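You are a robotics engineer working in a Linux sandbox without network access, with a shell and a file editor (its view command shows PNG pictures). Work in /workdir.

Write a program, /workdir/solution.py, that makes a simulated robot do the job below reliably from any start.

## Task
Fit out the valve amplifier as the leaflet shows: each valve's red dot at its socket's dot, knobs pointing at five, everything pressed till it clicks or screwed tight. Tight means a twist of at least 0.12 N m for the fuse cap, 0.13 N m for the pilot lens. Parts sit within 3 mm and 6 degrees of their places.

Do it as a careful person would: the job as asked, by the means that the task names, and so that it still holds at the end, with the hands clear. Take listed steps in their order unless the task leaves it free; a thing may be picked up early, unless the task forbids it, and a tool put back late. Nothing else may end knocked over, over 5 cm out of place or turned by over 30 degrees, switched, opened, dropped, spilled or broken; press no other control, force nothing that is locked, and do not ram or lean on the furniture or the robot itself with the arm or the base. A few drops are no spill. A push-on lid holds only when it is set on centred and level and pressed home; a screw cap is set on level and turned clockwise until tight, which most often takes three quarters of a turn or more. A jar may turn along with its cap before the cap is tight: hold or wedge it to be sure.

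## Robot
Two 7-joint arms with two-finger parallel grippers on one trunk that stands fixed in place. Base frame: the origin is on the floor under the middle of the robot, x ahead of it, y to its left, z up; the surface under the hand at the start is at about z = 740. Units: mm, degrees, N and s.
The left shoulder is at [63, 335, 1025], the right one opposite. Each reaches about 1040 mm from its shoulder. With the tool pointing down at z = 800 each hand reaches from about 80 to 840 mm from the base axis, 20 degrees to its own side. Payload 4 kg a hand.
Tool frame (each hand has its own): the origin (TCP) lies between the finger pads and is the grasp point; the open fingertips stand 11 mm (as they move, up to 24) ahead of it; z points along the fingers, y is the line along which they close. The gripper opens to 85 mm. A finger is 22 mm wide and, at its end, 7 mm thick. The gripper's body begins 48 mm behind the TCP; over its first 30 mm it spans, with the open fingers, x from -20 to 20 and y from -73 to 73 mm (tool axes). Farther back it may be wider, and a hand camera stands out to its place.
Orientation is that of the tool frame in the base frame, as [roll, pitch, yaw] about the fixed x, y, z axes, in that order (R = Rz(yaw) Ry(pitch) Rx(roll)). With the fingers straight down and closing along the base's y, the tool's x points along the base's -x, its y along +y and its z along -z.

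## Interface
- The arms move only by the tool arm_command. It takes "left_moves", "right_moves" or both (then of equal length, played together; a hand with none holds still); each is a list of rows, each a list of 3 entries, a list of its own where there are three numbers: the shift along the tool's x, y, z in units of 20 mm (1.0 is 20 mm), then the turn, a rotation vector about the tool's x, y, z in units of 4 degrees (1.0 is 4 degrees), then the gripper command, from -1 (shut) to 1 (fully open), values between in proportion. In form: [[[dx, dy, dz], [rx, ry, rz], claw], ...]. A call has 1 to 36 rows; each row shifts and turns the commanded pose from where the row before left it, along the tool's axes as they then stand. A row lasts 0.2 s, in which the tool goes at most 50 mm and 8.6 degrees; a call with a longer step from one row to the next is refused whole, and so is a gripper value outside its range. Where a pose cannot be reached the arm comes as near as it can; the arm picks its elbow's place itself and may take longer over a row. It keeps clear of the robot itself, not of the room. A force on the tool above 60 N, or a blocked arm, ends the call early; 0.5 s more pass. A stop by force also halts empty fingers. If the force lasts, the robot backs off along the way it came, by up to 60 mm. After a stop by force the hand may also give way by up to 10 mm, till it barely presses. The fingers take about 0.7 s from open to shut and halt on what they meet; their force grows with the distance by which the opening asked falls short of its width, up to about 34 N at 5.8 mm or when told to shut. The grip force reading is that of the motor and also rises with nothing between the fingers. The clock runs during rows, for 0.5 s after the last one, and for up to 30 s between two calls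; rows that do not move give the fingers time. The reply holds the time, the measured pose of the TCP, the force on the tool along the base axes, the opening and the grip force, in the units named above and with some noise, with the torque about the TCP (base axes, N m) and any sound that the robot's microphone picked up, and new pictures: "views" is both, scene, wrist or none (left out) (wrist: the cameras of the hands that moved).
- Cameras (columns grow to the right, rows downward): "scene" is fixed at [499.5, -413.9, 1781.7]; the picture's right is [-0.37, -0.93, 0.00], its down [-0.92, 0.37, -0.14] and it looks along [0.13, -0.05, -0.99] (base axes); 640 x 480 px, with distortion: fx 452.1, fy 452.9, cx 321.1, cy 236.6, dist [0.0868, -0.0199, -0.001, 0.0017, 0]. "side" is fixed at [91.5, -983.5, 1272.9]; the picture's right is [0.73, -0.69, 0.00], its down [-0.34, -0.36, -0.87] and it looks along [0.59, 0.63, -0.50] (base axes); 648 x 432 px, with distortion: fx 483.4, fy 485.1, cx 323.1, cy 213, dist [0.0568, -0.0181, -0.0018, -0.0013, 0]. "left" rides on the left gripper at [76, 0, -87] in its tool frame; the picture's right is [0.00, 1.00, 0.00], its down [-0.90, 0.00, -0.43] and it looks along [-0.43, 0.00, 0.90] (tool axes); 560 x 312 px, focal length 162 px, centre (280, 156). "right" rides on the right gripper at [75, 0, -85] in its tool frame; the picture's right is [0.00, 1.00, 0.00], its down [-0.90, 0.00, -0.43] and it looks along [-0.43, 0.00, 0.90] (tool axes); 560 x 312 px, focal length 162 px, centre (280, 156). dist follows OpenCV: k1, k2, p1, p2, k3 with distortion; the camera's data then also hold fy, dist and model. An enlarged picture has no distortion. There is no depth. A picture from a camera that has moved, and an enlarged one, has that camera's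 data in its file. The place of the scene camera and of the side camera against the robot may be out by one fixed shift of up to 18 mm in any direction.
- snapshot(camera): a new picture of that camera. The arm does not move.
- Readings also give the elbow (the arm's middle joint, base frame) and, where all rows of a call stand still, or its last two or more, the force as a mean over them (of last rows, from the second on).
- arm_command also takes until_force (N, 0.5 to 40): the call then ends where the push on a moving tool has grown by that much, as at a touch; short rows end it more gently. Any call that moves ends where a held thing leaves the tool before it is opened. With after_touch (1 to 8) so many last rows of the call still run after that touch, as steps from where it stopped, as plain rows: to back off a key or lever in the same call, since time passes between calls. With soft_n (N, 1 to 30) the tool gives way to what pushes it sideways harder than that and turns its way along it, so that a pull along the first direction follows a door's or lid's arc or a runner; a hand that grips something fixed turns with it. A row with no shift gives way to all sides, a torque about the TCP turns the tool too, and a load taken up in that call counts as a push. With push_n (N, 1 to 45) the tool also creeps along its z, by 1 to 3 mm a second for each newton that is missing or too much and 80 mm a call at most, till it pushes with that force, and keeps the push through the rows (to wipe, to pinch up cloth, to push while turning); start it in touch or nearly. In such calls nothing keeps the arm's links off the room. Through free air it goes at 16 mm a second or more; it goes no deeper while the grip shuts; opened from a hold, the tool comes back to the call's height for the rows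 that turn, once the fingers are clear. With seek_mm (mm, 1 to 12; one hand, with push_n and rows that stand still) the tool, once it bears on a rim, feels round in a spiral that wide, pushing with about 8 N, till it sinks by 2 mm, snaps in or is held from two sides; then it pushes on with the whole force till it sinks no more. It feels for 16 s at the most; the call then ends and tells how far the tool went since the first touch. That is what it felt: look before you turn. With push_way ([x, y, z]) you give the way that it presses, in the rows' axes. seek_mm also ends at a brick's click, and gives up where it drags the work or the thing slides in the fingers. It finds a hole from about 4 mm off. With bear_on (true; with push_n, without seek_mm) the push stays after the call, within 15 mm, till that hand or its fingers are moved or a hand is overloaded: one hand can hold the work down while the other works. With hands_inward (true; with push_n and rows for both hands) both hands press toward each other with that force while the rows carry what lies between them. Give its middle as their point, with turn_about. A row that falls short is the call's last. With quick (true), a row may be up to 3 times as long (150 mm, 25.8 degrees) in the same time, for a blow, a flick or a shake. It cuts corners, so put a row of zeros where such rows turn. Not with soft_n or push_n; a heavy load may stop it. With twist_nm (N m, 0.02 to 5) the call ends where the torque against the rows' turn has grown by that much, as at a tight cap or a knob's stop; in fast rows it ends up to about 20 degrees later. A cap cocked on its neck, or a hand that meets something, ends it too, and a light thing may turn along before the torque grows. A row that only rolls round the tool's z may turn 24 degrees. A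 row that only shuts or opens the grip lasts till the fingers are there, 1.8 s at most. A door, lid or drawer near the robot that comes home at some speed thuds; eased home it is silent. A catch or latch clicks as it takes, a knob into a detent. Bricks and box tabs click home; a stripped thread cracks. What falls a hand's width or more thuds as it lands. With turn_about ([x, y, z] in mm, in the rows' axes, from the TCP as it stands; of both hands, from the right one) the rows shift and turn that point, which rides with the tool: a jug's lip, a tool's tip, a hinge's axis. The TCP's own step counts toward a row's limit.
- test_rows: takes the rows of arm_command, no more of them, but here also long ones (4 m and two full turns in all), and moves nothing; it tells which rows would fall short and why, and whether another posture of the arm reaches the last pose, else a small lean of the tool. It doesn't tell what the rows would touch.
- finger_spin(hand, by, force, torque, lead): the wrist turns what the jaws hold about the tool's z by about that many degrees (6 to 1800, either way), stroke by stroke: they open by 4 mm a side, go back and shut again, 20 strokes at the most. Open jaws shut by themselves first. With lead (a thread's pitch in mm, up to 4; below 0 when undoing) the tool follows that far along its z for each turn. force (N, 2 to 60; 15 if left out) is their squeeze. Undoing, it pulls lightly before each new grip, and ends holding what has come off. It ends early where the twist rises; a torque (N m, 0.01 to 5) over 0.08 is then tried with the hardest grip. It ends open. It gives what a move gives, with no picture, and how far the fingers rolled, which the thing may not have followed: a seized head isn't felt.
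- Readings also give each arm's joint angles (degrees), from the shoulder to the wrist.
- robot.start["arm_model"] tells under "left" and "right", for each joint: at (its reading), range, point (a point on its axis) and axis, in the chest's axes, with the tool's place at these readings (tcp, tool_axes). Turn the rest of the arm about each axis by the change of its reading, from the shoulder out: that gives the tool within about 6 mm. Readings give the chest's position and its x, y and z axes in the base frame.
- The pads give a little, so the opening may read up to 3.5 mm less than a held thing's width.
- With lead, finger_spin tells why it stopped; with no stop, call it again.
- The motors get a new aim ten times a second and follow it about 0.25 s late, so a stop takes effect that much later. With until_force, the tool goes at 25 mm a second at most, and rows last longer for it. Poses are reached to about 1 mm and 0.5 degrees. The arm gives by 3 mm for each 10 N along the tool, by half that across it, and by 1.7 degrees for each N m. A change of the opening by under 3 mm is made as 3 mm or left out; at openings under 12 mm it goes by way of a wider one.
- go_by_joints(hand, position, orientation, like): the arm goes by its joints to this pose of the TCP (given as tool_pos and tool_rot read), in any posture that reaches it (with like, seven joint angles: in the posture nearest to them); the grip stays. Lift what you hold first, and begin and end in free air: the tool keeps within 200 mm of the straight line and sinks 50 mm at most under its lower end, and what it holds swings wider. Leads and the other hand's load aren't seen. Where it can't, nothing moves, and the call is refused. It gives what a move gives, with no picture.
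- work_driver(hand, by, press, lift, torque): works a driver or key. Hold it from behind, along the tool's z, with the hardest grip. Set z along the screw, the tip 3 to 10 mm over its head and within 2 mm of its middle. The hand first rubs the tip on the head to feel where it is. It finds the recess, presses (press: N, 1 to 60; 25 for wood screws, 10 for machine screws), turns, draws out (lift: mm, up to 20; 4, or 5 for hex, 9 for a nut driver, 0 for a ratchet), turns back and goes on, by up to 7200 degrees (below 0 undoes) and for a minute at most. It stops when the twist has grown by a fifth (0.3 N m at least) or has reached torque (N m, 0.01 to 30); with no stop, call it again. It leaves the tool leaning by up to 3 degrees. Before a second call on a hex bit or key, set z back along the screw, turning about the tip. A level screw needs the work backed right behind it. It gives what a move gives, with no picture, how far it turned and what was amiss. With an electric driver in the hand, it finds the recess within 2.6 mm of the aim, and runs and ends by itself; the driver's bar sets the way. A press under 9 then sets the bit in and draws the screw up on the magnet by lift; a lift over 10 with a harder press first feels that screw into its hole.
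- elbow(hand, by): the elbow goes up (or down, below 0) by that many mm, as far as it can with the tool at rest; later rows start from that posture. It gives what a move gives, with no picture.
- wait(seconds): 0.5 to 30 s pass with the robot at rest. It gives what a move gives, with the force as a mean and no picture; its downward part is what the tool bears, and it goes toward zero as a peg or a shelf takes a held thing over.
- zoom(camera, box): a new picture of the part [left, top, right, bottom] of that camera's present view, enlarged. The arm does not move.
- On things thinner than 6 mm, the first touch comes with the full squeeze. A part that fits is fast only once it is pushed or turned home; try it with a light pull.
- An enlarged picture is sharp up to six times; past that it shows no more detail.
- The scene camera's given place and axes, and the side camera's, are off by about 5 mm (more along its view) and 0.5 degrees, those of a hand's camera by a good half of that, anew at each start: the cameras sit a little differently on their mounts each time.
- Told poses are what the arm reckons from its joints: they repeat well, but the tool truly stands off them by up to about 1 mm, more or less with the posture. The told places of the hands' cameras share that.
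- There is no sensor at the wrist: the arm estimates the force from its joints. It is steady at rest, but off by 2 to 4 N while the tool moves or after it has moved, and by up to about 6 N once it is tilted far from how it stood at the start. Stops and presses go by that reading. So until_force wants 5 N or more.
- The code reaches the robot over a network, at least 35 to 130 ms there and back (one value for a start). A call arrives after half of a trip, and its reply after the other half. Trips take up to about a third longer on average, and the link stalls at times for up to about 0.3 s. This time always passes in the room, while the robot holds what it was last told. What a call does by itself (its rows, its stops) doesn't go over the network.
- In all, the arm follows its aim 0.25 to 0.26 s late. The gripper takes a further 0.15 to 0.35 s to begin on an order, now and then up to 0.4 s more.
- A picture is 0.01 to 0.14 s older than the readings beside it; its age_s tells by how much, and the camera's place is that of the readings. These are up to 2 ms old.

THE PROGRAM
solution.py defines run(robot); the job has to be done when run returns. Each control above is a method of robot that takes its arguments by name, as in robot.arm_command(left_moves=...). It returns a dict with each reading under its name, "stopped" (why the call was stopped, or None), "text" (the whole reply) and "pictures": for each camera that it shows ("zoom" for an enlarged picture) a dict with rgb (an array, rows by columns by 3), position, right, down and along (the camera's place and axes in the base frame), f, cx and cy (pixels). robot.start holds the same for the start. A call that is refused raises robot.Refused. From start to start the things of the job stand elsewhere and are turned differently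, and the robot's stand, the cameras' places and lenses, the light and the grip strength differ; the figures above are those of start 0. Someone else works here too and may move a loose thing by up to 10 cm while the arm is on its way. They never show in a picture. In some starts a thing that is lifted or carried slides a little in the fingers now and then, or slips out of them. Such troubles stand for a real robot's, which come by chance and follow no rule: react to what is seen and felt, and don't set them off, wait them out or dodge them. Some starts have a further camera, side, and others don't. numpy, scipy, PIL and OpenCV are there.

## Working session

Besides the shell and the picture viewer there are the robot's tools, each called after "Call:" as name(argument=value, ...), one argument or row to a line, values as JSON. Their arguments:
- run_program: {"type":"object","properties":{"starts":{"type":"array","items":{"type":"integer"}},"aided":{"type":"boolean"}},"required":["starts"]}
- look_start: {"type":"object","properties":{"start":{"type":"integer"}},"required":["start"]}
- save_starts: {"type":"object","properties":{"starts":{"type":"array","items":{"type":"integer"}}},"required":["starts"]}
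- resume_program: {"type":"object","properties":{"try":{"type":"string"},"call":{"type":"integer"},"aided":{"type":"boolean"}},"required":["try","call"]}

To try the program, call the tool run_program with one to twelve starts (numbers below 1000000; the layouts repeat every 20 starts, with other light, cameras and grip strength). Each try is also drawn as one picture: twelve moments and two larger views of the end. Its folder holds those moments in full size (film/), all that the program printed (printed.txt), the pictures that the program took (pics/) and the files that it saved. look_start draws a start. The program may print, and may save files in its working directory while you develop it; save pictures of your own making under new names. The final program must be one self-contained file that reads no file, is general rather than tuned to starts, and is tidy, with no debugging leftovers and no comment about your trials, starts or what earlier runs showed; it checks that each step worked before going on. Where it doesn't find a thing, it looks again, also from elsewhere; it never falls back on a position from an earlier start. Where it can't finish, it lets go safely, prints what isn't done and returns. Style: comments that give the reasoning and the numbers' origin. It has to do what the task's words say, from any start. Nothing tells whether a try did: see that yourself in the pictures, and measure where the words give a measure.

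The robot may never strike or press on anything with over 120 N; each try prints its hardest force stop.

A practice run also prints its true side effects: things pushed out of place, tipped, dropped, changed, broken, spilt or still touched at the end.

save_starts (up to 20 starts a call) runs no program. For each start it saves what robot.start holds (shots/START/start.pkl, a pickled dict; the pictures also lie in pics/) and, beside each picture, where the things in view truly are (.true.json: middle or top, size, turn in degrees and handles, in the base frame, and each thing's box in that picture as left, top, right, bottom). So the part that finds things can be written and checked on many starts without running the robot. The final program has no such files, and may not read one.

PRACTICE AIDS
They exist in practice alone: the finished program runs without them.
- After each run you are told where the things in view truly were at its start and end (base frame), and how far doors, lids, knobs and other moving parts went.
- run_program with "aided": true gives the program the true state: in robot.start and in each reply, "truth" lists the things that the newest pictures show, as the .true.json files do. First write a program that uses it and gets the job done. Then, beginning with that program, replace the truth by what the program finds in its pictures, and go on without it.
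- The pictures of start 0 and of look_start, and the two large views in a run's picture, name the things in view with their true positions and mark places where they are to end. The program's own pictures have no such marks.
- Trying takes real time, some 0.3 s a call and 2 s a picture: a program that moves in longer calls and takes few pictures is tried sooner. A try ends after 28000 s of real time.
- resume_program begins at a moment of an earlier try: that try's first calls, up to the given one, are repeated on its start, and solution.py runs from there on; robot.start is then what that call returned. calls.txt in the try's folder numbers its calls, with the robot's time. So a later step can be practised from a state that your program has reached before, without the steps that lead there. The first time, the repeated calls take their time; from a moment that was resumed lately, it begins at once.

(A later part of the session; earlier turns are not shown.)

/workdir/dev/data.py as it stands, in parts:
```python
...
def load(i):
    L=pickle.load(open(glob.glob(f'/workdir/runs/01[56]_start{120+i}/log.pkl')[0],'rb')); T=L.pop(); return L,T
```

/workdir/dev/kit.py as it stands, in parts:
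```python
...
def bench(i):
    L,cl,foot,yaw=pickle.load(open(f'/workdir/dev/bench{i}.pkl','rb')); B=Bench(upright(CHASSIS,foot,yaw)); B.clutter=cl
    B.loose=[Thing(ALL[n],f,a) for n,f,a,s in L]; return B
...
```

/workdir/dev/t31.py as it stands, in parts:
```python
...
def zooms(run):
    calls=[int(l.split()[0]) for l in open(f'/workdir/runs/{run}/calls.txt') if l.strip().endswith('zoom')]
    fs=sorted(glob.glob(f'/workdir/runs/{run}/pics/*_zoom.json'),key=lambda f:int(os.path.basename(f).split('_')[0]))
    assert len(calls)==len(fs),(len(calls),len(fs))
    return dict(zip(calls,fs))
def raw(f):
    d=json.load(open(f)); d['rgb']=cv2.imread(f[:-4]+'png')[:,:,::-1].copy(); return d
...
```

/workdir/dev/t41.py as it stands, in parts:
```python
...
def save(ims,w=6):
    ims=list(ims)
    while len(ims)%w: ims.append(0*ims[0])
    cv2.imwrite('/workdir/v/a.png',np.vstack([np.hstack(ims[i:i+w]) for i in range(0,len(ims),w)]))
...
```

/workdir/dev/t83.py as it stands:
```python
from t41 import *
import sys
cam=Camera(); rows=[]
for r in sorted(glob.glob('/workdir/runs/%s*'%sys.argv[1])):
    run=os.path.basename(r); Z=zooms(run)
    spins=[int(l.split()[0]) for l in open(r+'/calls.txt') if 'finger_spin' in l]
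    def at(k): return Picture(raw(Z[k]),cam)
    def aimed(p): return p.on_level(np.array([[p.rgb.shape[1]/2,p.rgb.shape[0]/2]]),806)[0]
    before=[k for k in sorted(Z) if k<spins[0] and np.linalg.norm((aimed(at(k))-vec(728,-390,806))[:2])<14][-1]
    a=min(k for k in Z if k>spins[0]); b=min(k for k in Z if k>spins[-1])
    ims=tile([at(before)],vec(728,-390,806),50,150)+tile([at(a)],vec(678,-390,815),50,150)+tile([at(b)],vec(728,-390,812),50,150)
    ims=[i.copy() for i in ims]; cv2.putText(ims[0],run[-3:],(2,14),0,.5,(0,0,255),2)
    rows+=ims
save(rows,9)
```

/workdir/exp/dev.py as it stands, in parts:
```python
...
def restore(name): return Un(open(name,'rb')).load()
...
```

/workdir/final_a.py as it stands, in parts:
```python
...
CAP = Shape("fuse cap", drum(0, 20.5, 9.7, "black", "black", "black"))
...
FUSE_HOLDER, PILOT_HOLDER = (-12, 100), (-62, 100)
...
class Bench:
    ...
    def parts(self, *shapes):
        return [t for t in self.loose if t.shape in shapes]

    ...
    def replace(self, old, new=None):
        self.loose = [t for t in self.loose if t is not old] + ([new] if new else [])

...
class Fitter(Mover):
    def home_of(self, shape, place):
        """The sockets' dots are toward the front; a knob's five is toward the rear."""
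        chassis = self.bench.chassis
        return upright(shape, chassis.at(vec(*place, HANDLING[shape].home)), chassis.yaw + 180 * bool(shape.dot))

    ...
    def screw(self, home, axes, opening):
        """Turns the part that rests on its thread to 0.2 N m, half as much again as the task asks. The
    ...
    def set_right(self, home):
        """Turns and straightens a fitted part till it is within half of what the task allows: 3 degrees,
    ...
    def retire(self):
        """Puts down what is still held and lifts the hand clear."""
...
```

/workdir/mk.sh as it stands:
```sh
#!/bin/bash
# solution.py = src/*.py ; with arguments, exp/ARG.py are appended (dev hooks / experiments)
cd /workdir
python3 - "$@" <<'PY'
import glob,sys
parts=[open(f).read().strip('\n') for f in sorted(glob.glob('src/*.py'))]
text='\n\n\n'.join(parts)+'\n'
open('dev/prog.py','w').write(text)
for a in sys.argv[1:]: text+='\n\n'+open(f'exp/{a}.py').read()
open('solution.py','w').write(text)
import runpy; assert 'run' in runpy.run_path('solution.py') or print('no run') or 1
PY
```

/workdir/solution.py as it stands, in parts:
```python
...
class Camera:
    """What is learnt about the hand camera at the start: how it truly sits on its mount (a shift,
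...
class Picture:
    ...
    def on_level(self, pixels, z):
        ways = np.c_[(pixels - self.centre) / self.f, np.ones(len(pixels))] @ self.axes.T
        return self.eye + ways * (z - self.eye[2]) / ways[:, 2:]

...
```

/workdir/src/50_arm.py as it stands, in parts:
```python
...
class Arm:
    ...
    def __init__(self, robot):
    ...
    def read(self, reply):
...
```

View /workdir/v/a.png

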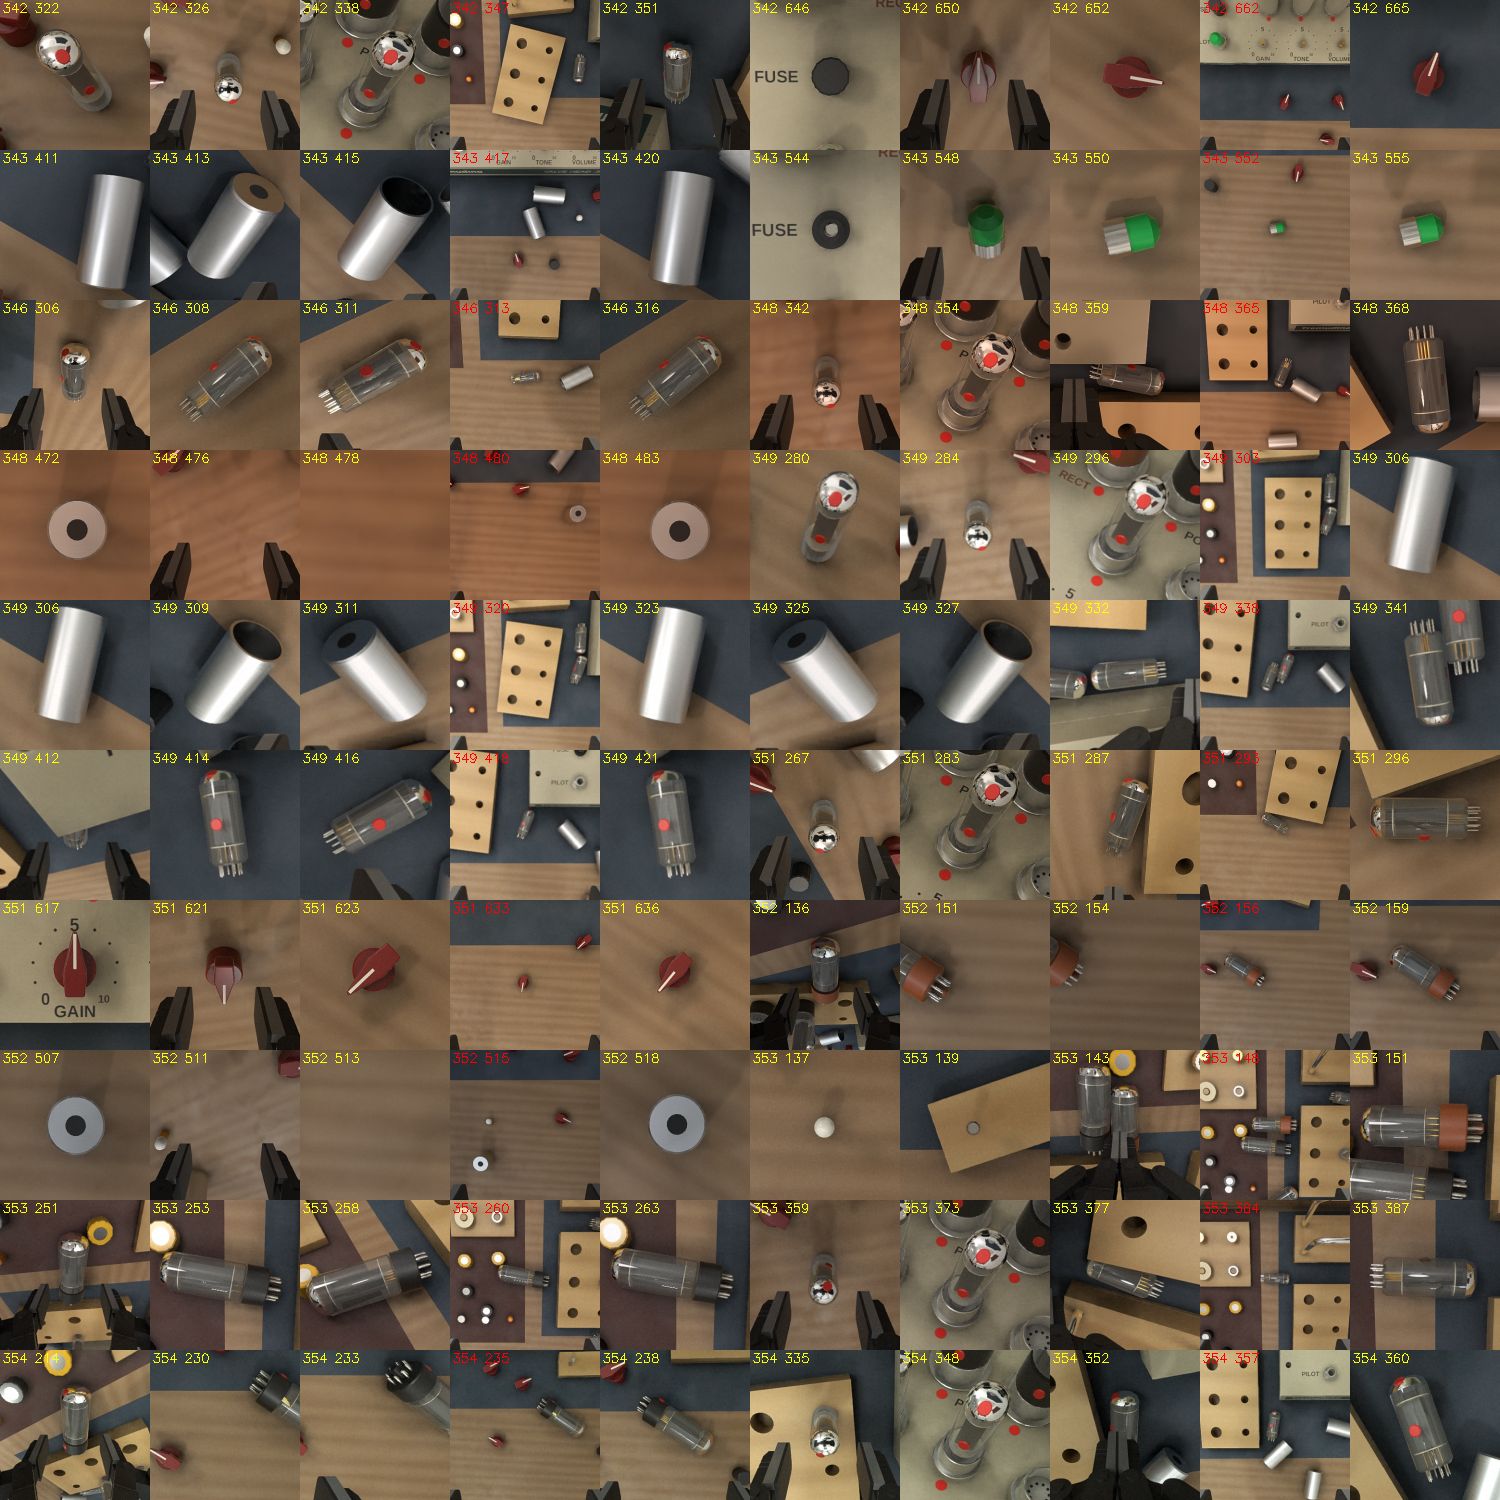

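```bash
cd /workdir; cat > exp/cap.py <<'E'
def run(robot):
    DEV.__init__(robot); DEV.verbose=True
    try:
        J=restore('/workdir/runs/077_start340/ck_532.pkl'); J=J[0] if isinstance(J,tuple) else J; DEV.calls=544; J.__class__=Fitter; J.arm.clicked=False
        arm=J.arm; arm.read(robot.start); arm.aim=arm.position,arm.axes; opening=arm.opening=round(arm.width); axes=arm.axes
        home=J.home_of(CAP,FUSE_HOLDER); J.bench.replace(J.bench.parts(CAP)[0]); J.bench.fitted.append(home)
        say('TOP',J.set_right(home).top-home.top); J.screw(home,axes,opening); say('TOP',J.set_right(home).top-home.top)
        J.retire()
    except Exception: say('CRASH',traceback.format_exc()[-900:]); print('CRASH')
E
./mk.sh dev job cap; grep -n "def read" -A12 src/50_arm.py
```

```text
47:    def read(self, reply):
48-        self.position = np.array(reply["right_tool_pos"], float)
49-        self.axes = Rotation.from_euler("xyz", reply["right_tool_rot"], degrees=True).as_matrix()
50-        self.width, self.force = reply["right_width"], np.array(reply["right_force"])
51-        self.stopped, self.clock = reply["stopped"] or "", reply["clock"]
52-        self.elbow, self.joints = np.array(reply["right_elbow"]), reply["right_joint angles"]
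53-        self.clicked |= "heard: snap" in reply["text"]
54-        return reply
55-
56-    def wrist_joints(self, positions, axes):
57-        """Reach to spare, and about the last three joints' angles with the elbow up."""
58-        upper, fore, hand = self.links
59-        fingers_way = axes[..., 2]
```

Call:
resume_program(
  try="077_start340",
  call=544,
)

```text
start 340: the program ran to its end; ended at 1430 s after 21 calls; force stops 0; side effects: none; picture: runs/079_start340/film.png
truly, at the start (base frame, mm): glass fuse middle [659.0, -757.0, 760.0], turned -75.0 degrees; pilot bulb middle [451.0, -706.0, 752.0], turned -8.0 degrees; guard rail middle [805.0, -179.0, 814.0], turned 0.0 degrees; guard rail middle [853.0, -180.0, 814.0], turned 0.0 degrees; rectifier valve middle [717.0, -192.0, 791.0], turned -65.0 degrees; power valve middle [657.0, -192.0, 798.0], turned -130.0 degrees; power valve middle [488.0, -140.0, 756.0], turned 52.0 degrees; preamp valve middle [716.0, -248.0, 782.0], turned -120.0 degrees; shield can middle [535.0, -373.0, 754.0], turned -19.0 degrees; preamp valve middle [656.0, -248.0, 782.0], turned -45.0 degrees; shield can middle [504.0, -288.0, 754.0], turned 133.0 degrees; preamp valve middle [522.0, -233.0, 750.0], turned 163.0 degrees; shield can middle [559.0, -447.0, 754.0], turned 109.0 degrees; pointer knob middle [519.0, -527.0, 750.0], turned 77.0 degrees; pointer knob middle [586.0, -546.0, 750.0], turned 44.0 degrees; pointer knob middle [466.0, -533.0, 750.0], turned -35.0 degrees
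truly, at the end (base frame, mm): glass fuse middle [728.0, -390.0, 798.0], turned -44.0 degrees; pilot bulb middle [678.0, -391.0, 806.0], turned 38.0 degrees; guard rail middle [805.0, -179.0, 814.0], turned 0.0 degrees; guard rail middle [853.0, -180.0, 814.0], turned 0.0 degrees; rectifier valve middle [795.0, -443.0, 838.0], turned -91.0 degrees; power valve middle [795.0, -545.0, 845.0], turned -90.0 degrees; power valve middle [795.0, -494.0, 845.0], turned -89.0 degrees; preamp valve middle [734.0, -522.0, 823.0], turned -90.0 degrees; shield can middle [734.0, -470.0, 826.0], turned 34.0 degrees; preamp valve middle [734.0, -470.0, 823.0], turned -90.0 degrees; shield can middle [734.0, -522.0, 826.0], turned 59.0 degrees; preamp valve middle [734.0, -574.0, 823.0], turned -89.0 degrees; shield can middle [734.0, -574.0, 826.0], turned 61.0 degrees; pointer knob middle [520.0, -527.0, 750.0], turned 78.0 degrees; pointer knob middle [586.0, -546.0, 750.0], turned 44.0 degrees; pointer knob middle [466.0, -533.0, 750.0], turned -35.0 degrees
```

```bash
cd /workdir; cp final_a.py solution.py; md5sum solution.py; cut -c1-330 runs/079_start340/log.txt | sed 's/  */ /g'
```

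```text
3a7cc527ac8df46af2148a3b15a91aff  solution.py
 407 544 > inspect fuse cap [ 727.7 -391.1 806.4] yaw-0.0 s0.00
 408 545 arm_co {} [ 676.9 -391.7 904. ] F [ 2.5 0. -0.7] w 85.3 []
 409 546 < inspect fuse cap [ 721.3 -390.1 806.4] yaw-0.0 s0.00
 409 546 TOP [-6.4 1. 0. ]
 410 547 arm_co {} [ 676.9 -391.8 904. ] F [ 2.5 -0.1 -0.8] w 39.6 []
 410 548 arm_co {} [ 728. -391.1 872.2] F [0.7 1.2 1.2] w 39.6 []
 411 549 arm_co {} [ 727.5 -391.2 856.1] F [ 1.4 1. -0.5] w 39.6 []
 411 550 arm_co {'until_force': 8} [ 727.6 -391.2 836.5] F [ 1.6 0.7 -0.2] w 39.6 []
 455 551 finger {'hand': 'right', 'by': 1260, 'force': 15, 'torque': 0.2, 'lead': 1} [ 727.9 -390.6 836. ] F [ 1.4 1.9 -0.9] w 30.0 ['fingers rolled: 900.0', 'strokes: 6']
 456 552 arm_co {} [ 727.4 -390.8 847.3] F [ 1.6 1.1 -1.3] w 40.0 []
 456 552 > inspect fuse cap [ 727.7 -391.1 806.4] yaw-0.0 s0.00
 457 553 arm_co {} [ 676.4 -391. 904.2] F [1.3 0.2 1.2] w 85.3 []
 458 554 < inspect fuse cap [ 727.9 -391.2 806.4] yaw-0.0 s0.00
 459 555 arm_co {} [ 676.4 -390.9 904.2] F [1.3 0.3 1.1] w 40.5 []
 459 556 arm_co {} [ 727.5 -390.8 871.7] F [ 0.1 0.1 -0.3] w 40.5 []
 459 557 arm_co {} [ 727.4 -391. 856.1] F [0.8 0.3 1.4] w 40.5 []
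 460 558 arm_co {'until_force': 8} [ 727.2 -390.6 836.4] F [0.7 0.9 0.8] w 40.5 []
 473 559 finger {'hand': 'right', 'by': 1260, 'force': 15, 'torque': 0.2, 'lead': 1} [ 727.7 -390.6 836.8] F [ 0.5 0.2 -0.9] w 30.4 ['fingers rolled: 144.0', 'strokes: 3', 'stopped: the twist at the wrist rose to the torque asked for']
 473 560 arm_co {} [ 727.8 -390.5 881.4] F [ 1.9 0.5 -0.2] w 40.5 []
 473 560 > inspect fuse cap [ 727.7 -391.1 806.4] yaw-0.0 s0.00
 475 561 arm_co {} [ 676. -391.2 904.2] F [ 2.2 0.8 -0.2] w 85.3 []
 476 562 < inspect fuse cap [ 727.8 -391.2 806.4] yaw-0.0 s0.00
 476 562 > inspect fuse cap [ 727.7 -391.1 806.4] yaw-0.0 s0.00
 476 563 arm_co {} [ 676. -391.3 904.2] F [ 2.1 0.8 -0.2] w 85.3 []
 477 564 < inspect fuse cap [ 728.1 -391.1 806.4] yaw-0.0 s0.00
 477 564 TOP [0.4 0. 0. ]
 478 565 arm_co {} [ 510. -479.8 1024.3] F [ 1.7 0.7 -0.6] w 85.3 []
```

Call:
run_program(
  starts=[357,358,359,360,361,364,375,376,362,369,372,373],
)

```text
start 357: the program ran to its end; ended at 1806 s after 734 calls; force stops 0; side effects: none; picture: runs/080_start357/film.png
truly, at the start (base frame, mm): pilot bulb middle [469.0, -666.0, 752.0], turned -127.0 degrees; guard rail middle [798.0, -203.0, 814.0], turned 14.0 degrees; guard rail middle [845.0, -192.0, 814.0], turned 14.0 degrees; rectifier valve middle [721.0, -141.0, 783.0], turned -121.0 degrees; power valve middle [646.0, -124.0, 756.0], turned -111.0 degrees; power valve middle [422.0, -264.0, 756.0], turned 7.0 degrees; preamp valve middle [712.0, -259.0, 782.0], turned -121.0 degrees; shield can middle [529.0, -469.0, 754.0], turned -23.0 degrees; preamp valve middle [652.0, -259.0, 782.0], turned -46.0 degrees; shield can middle [502.0, -394.0, 754.0], turned 21.0 degrees;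 preamp valve middle [592.0, -258.0, 782.0], turned -76.0 degrees; shield can middle [573.0, -345.0, 754.0], turned -83.0 degrees; pointer knob middle [561.0, -531.0, 750.0], turned 176.0 degrees; pointer knob middle [571.0, -599.0, 750.0], turned 100.0 degrees; pointer knob middle [462.0, -514.0, 750.0], turned 12.0 degrees; fuse cap middle [764.0, -752.0, 750.0], turned -25.0 degrees
truly, at the end (base frame, mm): pilot bulb middle [678.0, -390.0, 806.0], turned -81.0 degrees; guard rail middle [740.0, -657.0, 844.0], turned 90.0 degrees; guard rail middle [740.0, -323.0, 844.0], turned 90.0 degrees; rectifier valve middle [795.0, -443.0, 838.0], turned -89.0 degrees; power valve middle [795.0, -494.0, 845.0], turned -91.0 degrees; power valve middle [795.0, -545.0, 845.0], turned -90.0 degrees; preamp valve middle [734.0, -574.0, 823.0], turned -90.0 degrees; shield can middle [734.0, -574.0, 826.0], turned -85.0 degrees; preamp valve middle [734.0, -470.0, 823.0], turned -90.0 degrees; shield can middle [734.0, -470.0, 826.0], turned 57.0 degrees; preamp valve middle [734.0, -522.0, 823.0], turned -90.0 degrees; shield can middle [734.0, -522.0, 826.0], turned 45.0 degrees; pointer knob middle [677.0, -460.0, 808.0], turned -91.0 degrees; pointer knob middle [677.0, -590.0, 808.0], turned -91.0 degrees; pointer knob middle [677.0, -525.0, 808.0], turned -90.0 degrees; fuse cap middle [728.0, -390.0, 807.0], turned -55.0 degrees

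start 358: the program ran to its end; ended at 2472 s after 971 calls; force stops 0; side effects: none; picture: runs/080_start358/film.png
truly, at the start (base frame, mm): pilot bulb middle [607.0, -469.0, 752.0], turned -131.0 degrees; guard rail middle [791.0, -210.0, 814.0], turned 0.0 degrees; guard rail middle [839.0, -210.0, 814.0], turned 0.0 degrees; rectifier valve middle [730.0, -140.0, 756.0], turned -99.0 degrees; power valve middle [636.0, -86.0, 756.0], turned -14.0 degrees; power valve middle [567.0, -109.0, 756.0], turned -33.0 degrees; preamp valve middle [705.0, -245.0, 782.0], turned -120.0 degrees; shield can middle [562.0, -411.0, 754.0], turned -18.0 degrees; preamp valve middle [645.0, -245.0, 782.0], turned -45.0 degrees; shield can middle [505.0, -526.0, 754.0], turned -99.0 degrees; preamp valve middle [497.0, -203.0, 750.0], turned 152.0 degrees; shield can middle [463.0, -416.0, 754.0], turned 39.0 degrees; pointer knob middle [559.0, -530.0, 750.0], turned 43.0 degrees; pointer knob middle [594.0, -587.0, 750.0], turned 100.0 degrees; pointer knob middle [572.0, -727.0, 750.0], turned -32.0 degrees; fuse cap middle [463.0, -585.0, 750.0], turned -97.0 degrees
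truly, at the end (base frame, mm): pilot bulb middle [678.0, -390.0, 806.0], turned -116.0 degrees; guard rail middle [741.0, -657.0, 844.0], turned -90.0 degrees; guard rail middle [741.0, -323.0, 844.0], turned -90.0 degrees; rectifier valve middle [795.0, -443.0, 838.0], turned -90.0 degrees; power valve middle [795.0, -494.0, 845.0], turned -90.0 degrees; power valve middle [795.0, -545.0, 845.0], turned -89.0 degrees; preamp valve middle [734.0, -522.0, 823.0], turned -90.0 degrees; shield can middle [734.0, -574.0, 826.0], turned -45.0 degrees; preamp valve middle [734.0, -470.0, 823.0], turned -90.0 degrees; shield can middle [734.0, -522.0, 826.0], turned 15.0 degrees; preamp valve middle [734.0, -574.0, 823.0], turned -90.0 degrees; shield can middle [734.0, -470.0, 826.0], turned -77.0 degrees; pointer knob middle [677.0, -590.0, 808.0], turned -90.0 degrees; pointer knob middle [677.0, -525.0, 808.0], turned -90.0 degrees; pointer knob middle [677.0, -460.0, 808.0], turned -89.0 degrees; fuse cap middle [728.0, -390.0, 807.0], turned -77.0 degrees

start 359: the program ran to its end; ended at 1723 s after 676 calls; force stops 0; side effects: none; picture: runs/080_start359/film.png
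truly, at the start (base frame, mm): pilot bulb middle [769.0, -845.0, 752.0], turned -135.0 degrees; guard rail middle [791.0, -180.0, 814.0], turned 2.0 degrees; guard rail middle [839.0, -178.0, 814.0], turned 2.0 degrees; rectifier valve middle [709.0, -151.0, 791.0], turned -65.0 degrees; power valve middle [649.0, -151.0, 798.0], turned -130.0 degrees; power valve middle [505.0, -233.0, 756.0], turned -179.0 degrees; preamp valve middle [710.0, -207.0, 782.0], turned -120.0 degrees; shield can middle [430.0, -452.0, 754.0], turned -7.0 degrees; preamp valve middle [650.0, -207.0, 782.0], turned -45.0 degrees; shield can middle [472.0, -358.0, 754.0], turned 6.0 degrees; preamp valve middle [592.0, -265.0, 750.0], turned -169.0 degrees; shield can middle [542.0, -417.0, 754.0], turned 111.0 degrees; pointer knob middle [549.0, -525.0, 750.0], turned -44.0 degrees; pointer knob middle [569.0, -653.0, 750.0], turned -34.0 degrees; pointer knob middle [433.0, -658.0, 750.0], turned 103.0 degrees; fuse cap middle [597.0, -581.0, 750.0], turned 127.0 degrees
truly, at the end (base frame, mm): pilot bulb middle [678.0, -390.0, 806.0], turned -74.0 degrees; guard rail middle [741.0, -657.0, 844.0], turned -90.0 degrees; guard rail middle [740.0, -323.0, 844.0], turned -90.0 degrees; rectifier valve middle [795.0, -443.0, 838.0], turned -89.0 degrees; power valve middle [795.0, -545.0, 845.0], turned -89.0 degrees; power valve middle [795.0, -494.0, 845.0], turned -89.0 degrees; preamp valve middle [734.0, -522.0, 823.0], turned -91.0 degrees; shield can middle [734.0, -522.0, 826.0], turned 62.0 degrees; preamp valve middle [734.0, -470.0, 823.0], turned -90.0 degrees; shield can middle [734.0, -470.0, 826.0], turned 44.0 degrees; preamp valve middle [734.0, -574.0, 823.0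], turned -89.0 degrees; shield can middle [734.0, -574.0, 826.0], turned 62.0 degrees; pointer knob middle [677.0, -460.0, 808.0], turned -91.0 degrees; pointer knob middle [677.0, -525.0, 808.0], turned -89.0 degrees; pointer knob middle [677.0, -590.0, 808.0], turned -90.0 degrees; fuse cap middle [728.0, -390.0, 807.0], turned 162.0 degrees

start 360: the program ran to its end; ended at 1653 s after 657 calls; force stops 0; side effects: none; picture: runs/080_start360/film.png
truly, at the start (base frame, mm): pilot bulb middle [451.0, -705.0, 752.0], turned -8.0 degrees; guard rail middle [805.0, -179.0, 814.0], turned 0.0 degrees; guard rail middle [853.0, -179.0, 814.0], turned 0.0 degrees; rectifier valve middle [717.0, -192.0, 791.0], turned -65.0 degrees; power valve middle [657.0, -192.0, 798.0], turned -130.0 degrees; power valve middle [488.0, -140.0, 756.0], turned 52.0 degrees; preamp valve middle [717.0, -248.0, 782.0], turned -120.0 degrees; shield can middle [535.0, -373.0, 754.0], turned -19.0 degrees; preamp valve middle [657.0, -248.0, 782.0], turned -45.0 degrees; shield can middle [504.0, -288.0, 754.0], turned 133.0 degrees; preamp valve middle [522.0, -233.0, 750.0], turned 163.0 degrees; shield can middle [559.0, -447.0, 754.0], turned 109.0 degrees; pointer knob middle [519.0, -527.0, 750.0], turned 77.0 degrees; pointer knob middle [586.0, -546.0, 750.0], turned 45.0 degrees; pointer knob middle [466.0, -533.0, 750.0], turned -35.0 degrees; fuse cap middle [522.0, -744.0, 750.0], turned 67.0 degrees
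truly, at the end (base frame, mm): pilot bulb middle [679.0, -390.0, 806.0], turned 38.0 degrees; guard rail middle [741.0, -657.0, 844.0], turned -90.0 degrees; guard rail middle [740.0, -323.0, 844.0], turned -90.0 degrees; rectifier valve middle [795.0, -443.0, 838.0], turned -90.0 degrees; power valve middle [795.0, -545.0, 845.0], turned -90.0 degrees; power valve middle [795.0, -494.0, 845.0], turned -90.0 degrees; preamp valve middle [734.0, -522.0, 823.0], turned -91.0 degrees; shield can middle [734.0, -574.0, 826.0], turned -74.0 degrees; preamp valve middle [734.0, -470.0, 823.0], turned -89.0 degrees; shield can middle [734.0, -470.0, 826.0], turned 32.0 degrees; preamp valve middle [734.0, -574.0, 823.0], turned -90.0 degrees; shield can middle [734.0, -522.0, 826.0], turned 59.0 degrees; pointer knob middle [677.0, -525.0, 808.0], turned -92.0 degrees; pointer knob middle [677.0, -590.0, 808.0], turned -91.0 degrees; pointer knob middle [677.0, -460.0, 808.0], turned -90.0 degrees; fuse cap middle [728.0, -390.0, 807.0], turned 112.0 degrees

start 361: the program ran to its end; ended at 1949 s after 781 calls; force stops 0; side effects: none; picture: runs/080_start361/film.png
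truly, at the start (base frame, mm): pilot bulb middle [651.0, -697.0, 752.0], turned -67.0 degrees; guard rail middle [774.0, -175.0, 814.0], turned -16.0 degrees; guard rail middle [820.0, -189.0, 814.0], turned -16.0 degrees; rectifier valve middle [638.0, -114.0, 756.0], turned 64.0 degrees; power valve middle [610.0, -180.0, 798.0], turned -133.0 degrees; power valve middle [552.0, -131.0, 756.0], turned -87.0 degrees; preamp valve middle [709.0, -248.0, 750.0], turned -176.0 degrees; shield can middle [494.0, -375.0, 754.0], turned 112.0 degrees; preamp valve middle [608.0, -236.0, 782.0], turned -48.0 degrees; shield can middle [578.0, -353.0, 754.0], turned -51.0 degrees; preamp valve middle [495.0, -206.0, 750.0], turned 176.0 degrees; shield can middle [475.0, -612.0, 754.0], turned 8.0 degrees; pointer knob middle [569.0, -486.0, 750.0], turned -54.0 degrees; pointer knob middle [512.0, -533.0, 750.0], turned 108.0 degrees; pointer knob middle [599.0, -549.0, 750.0], turned 174.0 degrees; fuse cap middle [578.0, -416.0, 750.0], turned 121.0 degrees
truly, at the end (base frame, mm): pilot bulb middle [678.0, -390.0, 806.0], turned 23.0 degrees; guard rail middle [741.0, -657.0, 844.0], turned -90.0 degrees; guard rail middle [741.0, -323.0, 844.0], turned -90.0 degrees; rectifier valve middle [795.0, -443.0, 838.0], turned -90.0 degrees; power valve middle [795.0, -545.0, 845.0], turned -89.0 degrees; power valve middle [795.0, -494.0, 845.0], turned -90.0 degrees; preamp valve middle [734.0, -574.0, 823.0], turned -90.0 degrees; shield can middle [734.0, -522.0, 826.0], turned 59.0 degrees; preamp valve middle [734.0, -470.0, 823.0], turned -90.0 degrees; shield can middle [734.0, -574.0, 826.0], turned -75.0 degrees; preamp valve middle [734.0, -522.0, 823.0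], turned -90.0 degrees; shield can middle [734.0, -470.0, 826.0], turned 43.0 degrees; pointer knob middle [677.0, -460.0, 808.0], turned -88.0 degrees; pointer knob middle [677.0, -590.0, 808.0], turned -90.0 degrees; pointer knob middle [677.0, -525.0, 808.0], turned -91.0 degrees; fuse cap middle [728.0, -390.0, 807.0], turned 106.0 degrees

start 364: the program ran to its end; ended at 2065 s after 803 calls; force stops 0; side effects: none; picture: runs/080_start364/film.png
truly, at the start (base frame, mm): pilot bulb middle [425.0, -678.0, 752.0], turned 1.0 degrees; guard rail middle [805.0, -217.0, 814.0], turned -2.0 degrees; guard rail middle [853.0, -219.0, 814.0], turned -2.0 degrees; rectifier valve middle [657.0, -126.0, 756.0], turned 93.0 degrees; power valve middle [645.0, -189.0, 798.0], turned -130.0 degrees; power valve middle [383.0, -274.0, 756.0], turned -48.0 degrees; preamp valve middle [746.0, -220.0, 750.0], turned -178.0 degrees; shield can middle [582.0, -450.0, 754.0], turned -128.0 degrees; preamp valve middle [627.0, -293.0, 750.0], turned -98.0 degrees; shield can middle [479.0, -217.0, 754.0], turned -10.0 degrees; preamp valve middle [485.0, -271.0, 750.0], turned -112.0 degrees; shield can middle [569.0, -369.0, 754.0], turned -154.0 degrees; pointer knob middle [532.0, -572.0, 750.0], turned 67.0 degrees; pointer knob middle [562.0, -520.0, 750.0], turned -91.0 degrees; pointer knob middle [505.0, -680.0, 750.0], turned 29.0 degrees; fuse cap middle [473.0, -843.0, 750.0], turned -141.0 degrees
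truly, at the end (base frame, mm): pilot bulb middle [678.0, -390.0, 806.0], turned 46.0 degrees; guard rail middle [741.0, -657.0, 844.0], turned -90.0 degrees; guard rail middle [741.0, -324.0, 844.0], turned -90.0 degrees; rectifier valve middle [795.0, -443.0, 838.0], turned -90.0 degrees; power valve middle [795.0, -545.0, 845.0], turned -90.0 degrees; power valve middle [795.0, -494.0, 845.0], turned -90.0 degrees; preamp valve middle [734.0, -522.0, 823.0], turned -90.0 degrees; shield can middle [734.0, -522.0, 826.0], turned 60.0 degrees; preamp valve middle [734.0, -574.0, 823.0], turned -90.0 degrees; shield can middle [734.0, -470.0, 826.0], turned 47.0 degrees; preamp valve middle [734.0, -470.0, 823.0], turned -90.0 degrees; shield can middle [734.0, -574.0, 826.0], turned -59.0 degrees; pointer knob middle [677.0, -525.0, 808.0], turned -92.0 degrees; pointer knob middle [677.0, -590.0, 808.0], turned -89.0 degrees; pointer knob middle [677.0, -460.0, 808.0], turned -90.0 degrees; fuse cap middle [728.0, -390.0, 807.0], turned -96.0 degrees

start 375: the program ran to its end; ended at 2011 s after 804 calls; force stops 0; side effects: none; picture: runs/080_start375/film.png
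truly, at the start (base frame, mm): glass fuse middle [686.0, -770.0, 760.0], turned -110.0 degrees; pilot bulb middle [564.0, -792.0, 752.0], turned 118.0 degrees; guard rail middle [796.0, -222.0, 814.0], turned 2.0 degrees; guard rail middle [844.0, -221.0, 814.0], turned 2.0 degrees; rectifier valve middle [722.0, -146.0, 791.0], turned -67.0 degrees; power valve middle [662.0, -144.0, 798.0], turned -132.0 degrees; power valve middle [476.0, -177.0, 756.0], turned 26.0 degrees; preamp valve middle [720.0, -202.0, 782.0], turned -122.0 degrees; shield can middle [428.0, -313.0, 754.0], turned -51.0 degrees; preamp valve middle [629.0, -294.0, 750.0], turned -78.0 degrees; shield can middle [478.0, -591.0, 754.0], turned -157.0 degrees; preamp valve middle [531.0, -336.0, 750.0], turned 108.0 degrees; shield can middle [593.0, -572.0, 754.0], turned -82.0 degrees; pointer knob middle [447.0, -464.0, 750.0], turned 128.0 degrees; pointer knob middle [554.0, -638.0, 750.0], turned -10.0 degrees; pointer knob middle [563.0, -725.0, 750.0], turned -153.0 degrees
truly, at the end (base frame, mm): glass fuse middle [729.0, -390.0, 798.0], turned -80.0 degrees; pilot bulb middle [678.0, -389.0, 806.0], turned 164.0 degrees; guard rail middle [741.0, -656.0, 844.0], turned -90.0 degrees; guard rail middle [740.0, -322.0, 844.0], turned -90.0 degrees; rectifier valve middle [795.0, -443.0, 838.0], turned -90.0 degrees; power valve middle [795.0, -545.0, 845.0], turned -90.0 degrees; power valve middle [795.0, -494.0, 845.0], turned -89.0 degrees; preamp valve middle [734.0, -470.0, 823.0], turned -91.0 degrees; shield can middle [734.0, -470.0, 826.0], turned 46.0 degrees; preamp valve middle [734.0, -574.0, 823.0], turned -90.0 degrees; shield can middle [734.0, -522.0, 826.0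], turned 58.0 degrees; preamp valve middle [734.0, -522.0, 823.0], turned -90.0 degrees; shield can middle [734.0, -574.0, 826.0], turned -92.0 degrees; pointer knob middle [677.0, -525.0, 808.0], turned -88.0 degrees; pointer knob middle [677.0, -590.0, 808.0], turned -89.0 degrees; pointer knob middle [677.0, -460.0, 808.0], turned -89.0 degrees

start 376: the program ran to its end; ended at 2135 s after 855 calls; force stops 0; side effects: none; picture: runs/080_start376/film.png
truly, at the start (base frame, mm): pilot bulb middle [584.0, -857.0, 752.0], turned -58.0 degrees; guard rail middle [797.0, -176.0, 814.0], turned 2.0 degrees; guard rail middle [845.0, -174.0, 814.0], turned 2.0 degrees; rectifier valve middle [705.0, -189.0, 791.0], turned -65.0 degrees; power valve middle [656.0, -112.0, 756.0], turned 131.0 degrees; power valve middle [470.0, -144.0, 756.0], turned 40.0 degrees; preamp valve middle [704.0, -285.0, 750.0], turned 81.0 degrees; shield can middle [410.0, -389.0, 754.0], turned 170.0 degrees; preamp valve middle [645.0, -245.0, 782.0], turned -45.0 degrees; shield can middle [742.0, -125.0, 754.0], turned 128.0 degrees; preamp valve middle [541.0, -226.0, 750.0], turned 1.0 degrees; shield can middle [602.0, -322.0, 754.0], turned 52.0 degrees; pointer knob middle [493.0, -489.0, 750.0], turned 27.0 degrees; pointer knob middle [553.0, -509.0, 750.0], turned -119.0 degrees; pointer knob middle [480.0, -616.0, 750.0], turned 81.0 degrees; fuse cap middle [572.0, -440.0, 750.0], turned -9.0 degrees
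truly, at the end (base frame, mm): pilot bulb middle [678.0, -389.0, 806.0], turned -2.0 degrees; guard rail middle [740.0, -657.0, 844.0], turned -90.0 degrees; guard rail middle [739.0, -323.0, 844.0], turned -90.0 degrees; rectifier valve middle [795.0, -443.0, 838.0], turned -90.0 degrees; power valve middle [795.0, -494.0, 845.0], turned -90.0 degrees; power valve middle [795.0, -545.0, 845.0], turned -90.0 degrees; preamp valve middle [734.0, -574.0, 823.0], turned -90.0 degrees; shield can middle [734.0, -574.0, 826.0], turned 152.0 degrees; preamp valve middle [734.0, -470.0, 823.0], turned -91.0 degrees; shield can middle [734.0, -470.0, 826.0], turned 59.0 degrees; preamp valve middle [734.0, -522.0, 823.0], turned -90.0 degrees; shield can middle [734.0, -522.0, 826.0], turned 77.0 degrees; pointer knob middle [677.0, -525.0, 808.0], turned -90.0 degrees; pointer knob middle [677.0, -460.0, 808.0], turned -89.0 degrees; pointer knob middle [677.0, -590.0, 808.0], turned -93.0 degrees; fuse cap middle [728.0, -390.0, 807.0], turned 7.0 degrees

start 362: the program ran to its end; ended at 2009 s after 797 calls; force stops 0; side effects: none; picture: runs/080_start362/film.png
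truly, at the start (base frame, mm): pilot bulb middle [474.0, -681.0, 752.0], turned -28.0 degrees; guard rail middle [713.0, -211.0, 814.0], turned 5.0 degrees; guard rail middle [761.0, -206.0, 814.0], turned 5.0 degrees; rectifier valve middle [624.0, -153.0, 756.0], turned -86.0 degrees; power valve middle [562.0, -117.0, 756.0], turned -85.0 degrees; power valve middle [451.0, -189.0, 756.0], turned 147.0 degrees; preamp valve middle [592.0, -294.0, 750.0], turned 89.0 degrees; shield can middle [587.0, -435.0, 754.0], turned 130.0 degrees; preamp valve middle [562.0, -247.0, 782.0], turned -58.0 degrees; shield can middle [443.0, -420.0, 754.0], turned -44.0 degrees; preamp valve middle [484.0, -283.0, 750.0], turned -116.0 degrees; shield can middle [592.0, -508.0, 754.0], turned -20.0 degrees; pointer knob middle [492.0, -587.0, 750.0], turned -13.0 degrees; pointer knob middle [572.0, -609.0, 750.0], turned 114.0 degrees; pointer knob middle [415.0, -580.0, 750.0], turned -160.0 degrees; fuse cap middle [535.0, -533.0, 750.0], turned 94.0 degrees
truly, at the end (base frame, mm): pilot bulb middle [678.0, -390.0, 806.0], turned 17.0 degrees; guard rail middle [741.0, -657.0, 844.0], turned -90.0 degrees; guard rail middle [741.0, -323.0, 844.0], turned -90.0 degrees; rectifier valve middle [795.0, -443.0, 838.0], turned -89.0 degrees; power valve middle [795.0, -545.0, 845.0], turned -89.0 degrees; power valve middle [795.0, -494.0, 845.0], turned -89.0 degrees; preamp valve middle [734.0, -574.0, 823.0], turned -90.0 degrees; shield can middle [734.0, -522.0, 826.0], turned 165.0 degrees; preamp valve middle [734.0, -470.0, 823.0], turned -91.0 degrees; shield can middle [734.0, -470.0, 826.0], turned -73.0 degrees; preamp valve middle [734.0, -522.0, 823.0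], turned -89.0 degrees; shield can middle [734.0, -574.0, 826.0], turned -15.0 degrees; pointer knob middle [677.0, -525.0, 808.0], turned -90.0 degrees; pointer knob middle [677.0, -590.0, 808.0], turned -90.0 degrees; pointer knob middle [677.0, -460.0, 808.0], turned -90.0 degrees; fuse cap middle [728.0, -390.0, 807.0], turned 127.0 degrees

start 369: the program ran to its end; ended at 1971 s after 805 calls; force stops 0; side effects: none; picture: runs/080_start369/film.png
truly, at the start (base frame, mm): pilot bulb middle [526.0, -681.0, 752.0], turned 94.0 degrees; guard rail middle [788.0, -200.0, 814.0], turned 3.0 degrees; guard rail middle [836.0, -197.0, 814.0], turned 3.0 degrees; rectifier valve middle [688.0, -116.0, 756.0], turned 58.0 degrees; power valve middle [645.0, -189.0, 798.0], turned -130.0 degrees; power valve middle [431.0, -231.0, 756.0], turned 131.0 degrees; preamp valve middle [717.0, -291.0, 750.0], turned -92.0 degrees; shield can middle [536.0, -462.0, 754.0], turned 17.0 degrees; preamp valve middle [652.0, -292.0, 750.0], turned -108.0 degrees; shield can middle [447.0, -457.0, 754.0], turned 82.0 degrees; preamp valve middle [527.0, -304.0, 750.0], turned -7.0 degrees; shield can middle [591.0, -392.0, 754.0], turned 43.0 degrees; pointer knob middle [481.0, -593.0, 750.0], turned -31.0 degrees; pointer knob middle [539.0, -609.0, 750.0], turned -177.0 degrees; pointer knob middle [555.0, -545.0, 750.0], turned 39.0 degrees; fuse cap middle [605.0, -468.0, 750.0], turned 105.0 degrees
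truly, at the end (base frame, mm): pilot bulb middle [678.0, -390.0, 806.0], turned 125.0 degrees; guard rail middle [741.0, -657.0, 844.0], turned -90.0 degrees; guard rail middle [741.0, -323.0, 844.0], turned -90.0 degrees; rectifier valve middle [795.0, -443.0, 838.0], turned -90.0 degrees; power valve middle [795.0, -545.0, 845.0], turned -90.0 degrees; power valve middle [795.0, -494.0, 845.0], turned -89.0 degrees; preamp valve middle [734.0, -522.0, 823.0], turned -90.0 degrees; shield can middle [734.0, -522.0, 826.0], turned 45.0 degrees; preamp valve middle [734.0, -574.0, 823.0], turned -90.0 degrees; shield can middle [734.0, -470.0, 826.0], turned 44.0 degrees; preamp valve middle [734.0, -470.0, 823.0], turned -90.0 degrees; shield can middle [734.0, -574.0, 826.0], turned 168.0 degrees; pointer knob middle [677.0, -525.0, 808.0], turned -90.0 degrees; pointer knob middle [677.0, -460.0, 808.0], turned -90.0 degrees; pointer knob middle [677.0, -590.0, 808.0], turned -89.0 degrees; fuse cap middle [728.0, -390.0, 807.0], turned 97.0 degrees

start 372: the program ran to its end; ended at 2116 s after 845 calls; force stops 0; side effects: none; picture: runs/080_start372/film.png
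truly, at the start (base frame, mm): pilot bulb middle [451.0, -473.0, 752.0], turned 17.0 degrees; guard rail middle [756.0, -219.0, 814.0], turned 22.0 degrees; guard rail middle [800.0, -201.0, 814.0], turned 22.0 degrees; rectifier valve middle [641.0, -134.0, 759.0], turned 71.0 degrees; power valve middle [590.0, -184.0, 798.0], turned -146.0 degrees; power valve middle [533.0, -168.0, 798.0], turned -46.0 degrees; preamp valve middle [679.0, -249.0, 750.0], turned -20.0 degrees; shield can middle [578.0, -366.0, 754.0], turned -159.0 degrees; preamp valve middle [575.0, -238.0, 782.0], turned -61.0 degrees; shield can middle [512.0, -486.0, 754.0], turned 20.0 degrees; preamp valve middle [459.0, -211.0, 750.0], turned 142.0 degrees; shield can middle [496.0, -394.0, 754.0], turned -142.0 degrees; pointer knob middle [592.0, -520.0, 750.0], turned -127.0 degrees; pointer knob middle [572.0, -627.0, 750.0], turned 19.0 degrees; pointer knob middle [455.0, -617.0, 750.0], turned 155.0 degrees; fuse cap middle [844.0, -747.0, 750.0], turned -116.0 degrees
truly, at the end (base frame, mm): pilot bulb middle [678.0, -390.0, 806.0], turned 32.0 degrees; guard rail middle [740.0, -657.0, 844.0], turned 90.0 degrees; guard rail middle [740.0, -323.0, 844.0], turned 90.0 degrees; rectifier valve middle [795.0, -443.0, 838.0], turned -90.0 degrees; power valve middle [795.0, -545.0, 845.0], turned -89.0 degrees; power valve middle [795.0, -494.0, 845.0], turned -90.0 degrees; preamp valve middle [734.0, -574.0, 823.0], turned -90.0 degrees; shield can middle [734.0, -574.0, 826.0], turned 150.0 degrees; preamp valve middle [734.0, -470.0, 823.0], turned -90.0 degrees; shield can middle [734.0, -470.0, 826.0], turned 61.0 degrees; preamp valve middle [734.0, -522.0, 823.0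], turned -89.0 degrees; shield can middle [734.0, -522.0, 826.0], turned 60.0 degrees; pointer knob middle [677.0, -460.0, 808.0], turned -89.0 degrees; pointer knob middle [677.0, -590.0, 808.0], turned -90.0 degrees; pointer knob middle [677.0, -525.0, 808.0], turned -90.0 degrees; fuse cap middle [728.0, -390.0, 807.0], turned -11.0 degrees

start 373: the program ran to its end; ended at 2322 s after 893 calls; force stops 0; side effects: none; picture: runs/080_start373/film.png
truly, at the start (base frame, mm): pilot bulb middle [475.0, -761.0, 752.0], turned 37.0 degrees; guard rail middle [792.0, -222.0, 814.0], turned 0.0 degrees; guard rail middle [840.0, -222.0, 814.0], turned 0.0 degrees; rectifier valve middle [688.0, -108.0, 756.0], turned -174.0 degrees; power valve middle [657.0, -93.0, 756.0], turned 174.0 degrees; power valve middle [539.0, -112.0, 756.0], turned -142.0 degrees; preamp valve middle [749.0, -243.0, 750.0], turned -12.0 degrees; shield can middle [457.0, -182.0, 754.0], turned -81.0 degrees; preamp valve middle [645.0, -245.0, 782.0], turned -45.0 degrees; shield can middle [470.0, -403.0, 754.0], turned -169.0 degrees; preamp valve middle [521.0, -258.0, 750.0], turned 152.0 degrees; shield can middle [574.0, -315.0, 754.0], turned -60.0 degrees; pointer knob middle [579.0, -382.0, 750.0], turned 66.0 degrees; pointer knob middle [544.0, -546.0, 750.0], turned 146.0 degrees; pointer knob middle [473.0, -541.0, 750.0], turned -44.0 degrees; fuse cap middle [555.0, -429.0, 750.0], turned -16.0 degrees
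truly, at the end (base frame, mm): pilot bulb middle [679.0, -390.0, 806.0], turned 81.0 degrees; guard rail middle [741.0, -657.0, 844.0], turned -90.0 degrees; guard rail middle [740.0, -322.0, 844.0], turned -90.0 degrees; rectifier valve middle [795.0, -443.0, 838.0], turned -90.0 degrees; power valve middle [795.0, -494.0, 845.0], turned -90.0 degrees; power valve middle [795.0, -545.0, 845.0], turned -90.0 degrees; preamp valve middle [734.0, -574.0, 823.0], turned -90.0 degrees; shield can middle [734.0, -470.0, 826.0], turned 42.0 degrees; preamp valve middle [734.0, -470.0, 823.0], turned -90.0 degrees; shield can middle [734.0, -574.0, 826.0], turned 168.0 degrees; preamp valve middle [734.0, -522.0, 823.0], turned -90.0 degrees; shield can middle [734.0, -522.0, 826.0], turned 46.0 degrees; pointer knob middle [677.0, -590.0, 808.0], turned -90.0 degrees; pointer knob middle [677.0, -525.0, 808.0], turned -89.0 degrees; pointer knob middle [677.0, -460.0, 808.0], turned -90.0 degrees; fuse cap middle [728.0, -390.0, 807.0], turned 2.0 degrees
```

```bash
cd /workdir; for r in runs/080*; do echo "$r printed=[$(cat $r/printed.txt | head -3)] spins=$(grep -c finger_spin $r/calls.txt) $(cmp $r/solution.py solution.py && echo same)"; done; cd dev; python3 t83.py 080; cp ../v/a.png ../v/b.png; cat > t86.py <<'E'
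from t41 import *
cam=Camera(); ims=[]
for r in sorted(glob.glob('/workdir/runs/080*')):
    run=os.path.basename(r); Z=zooms(run); K=sorted(Z); out=[]
    for k in K:
        d=json.load(open(Z[k]))
        if d['position'][2]>1080:
            p=Picture(raw(Z[k]),cam); c=p.on_level(np.array([[p.rgb.shape[1]/2,p.rgb.shape[0]/2]]),740)[0]
            out.append((k,int(c[0]),int(c[1])))
    out=[o for o in out[12:] if not (abs(o[1]-740)<6 and min(abs(o[2]+656),abs(o[2]+322))<6)]
    print(run[-3:],out); last=-9
    for c,*_ in out:
        i=K.index(c)
        if i-last>1:
            for k in K[i-3:i+2]:
                im=raw(Z[k])['rgb'][:,:,::-1]; h,w=im.shape[:2]; m=min(h,w); im=cv2.resize(im[(h-m)//2:(h+m)//2,(w-m)//2:(w+m)//2],(125,125),interpolation=cv2.INTER_AREA)
                cv2.putText(im,f'{run[-3:]} {k}',(2,12),0,.42,(0,255,255) if k!=c else (0,0,255),1); ims.append(im)
        last=i
save(ims,15)
E
python3 t86.py
```

```text
runs/080_start357 printed=[] spins=2 same
runs/080_start358 printed=[] spins=2 same
runs/080_start359 printed=[] spins=2 same
runs/080_start360 printed=[] spins=2 same
runs/080_start361 printed=[] spins=2 same
runs/080_start362 printed=[] spins=2 same
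runs/080_start364 printed=[] spins=2 same
runs/080_start369 printed=[] spins=2 same
runs/080_start372 printed=[] spins=2 same
runs/080_start373 printed=[] spins=2 same
runs/080_start375 printed=[] spins=2 same
runs/080_start376 printed=[] spins=2 same
357 [(187, 451, -565), (468, 584, -459)]
358 [(140, 732, -129), (246, 394, -596), (294, 446, -644), (391, 420, -519), (449, 395, -593), (476, 420, -518)]
359 []
360 [(294, 535, -370)]
361 [(340, 709, -278)]
362 [(362, 592, -294), (380, 577, -187)]
364 [(128, 429, -830), (130, 429, -600), (132, 429, -370), (134, 429, -140), (137, 599, -140), (142, 600, -370), (144, 599, -599), (146, 599, -830), (149, 770, -830), (151, 769, -600), (153, 769, -370), (155, 769, -140), (331, 747, -99), (390, 597, -293), (729, 581, -521)]
369 [(315, 644, -181), (333, 596, -288), (409, 607, -304)]
372 [(168, 445, -745), (427, 445, -545), (633, 620, -869)]
373 [(148, 697, -107), (255, 656, -91), (287, 420, -592), (458, 750, -119), (683, 531, -496)]
375 [(169, 419, -544), (712, 552, -639)]
376 [(221, 445, -742), (386, 759, -282)]
```

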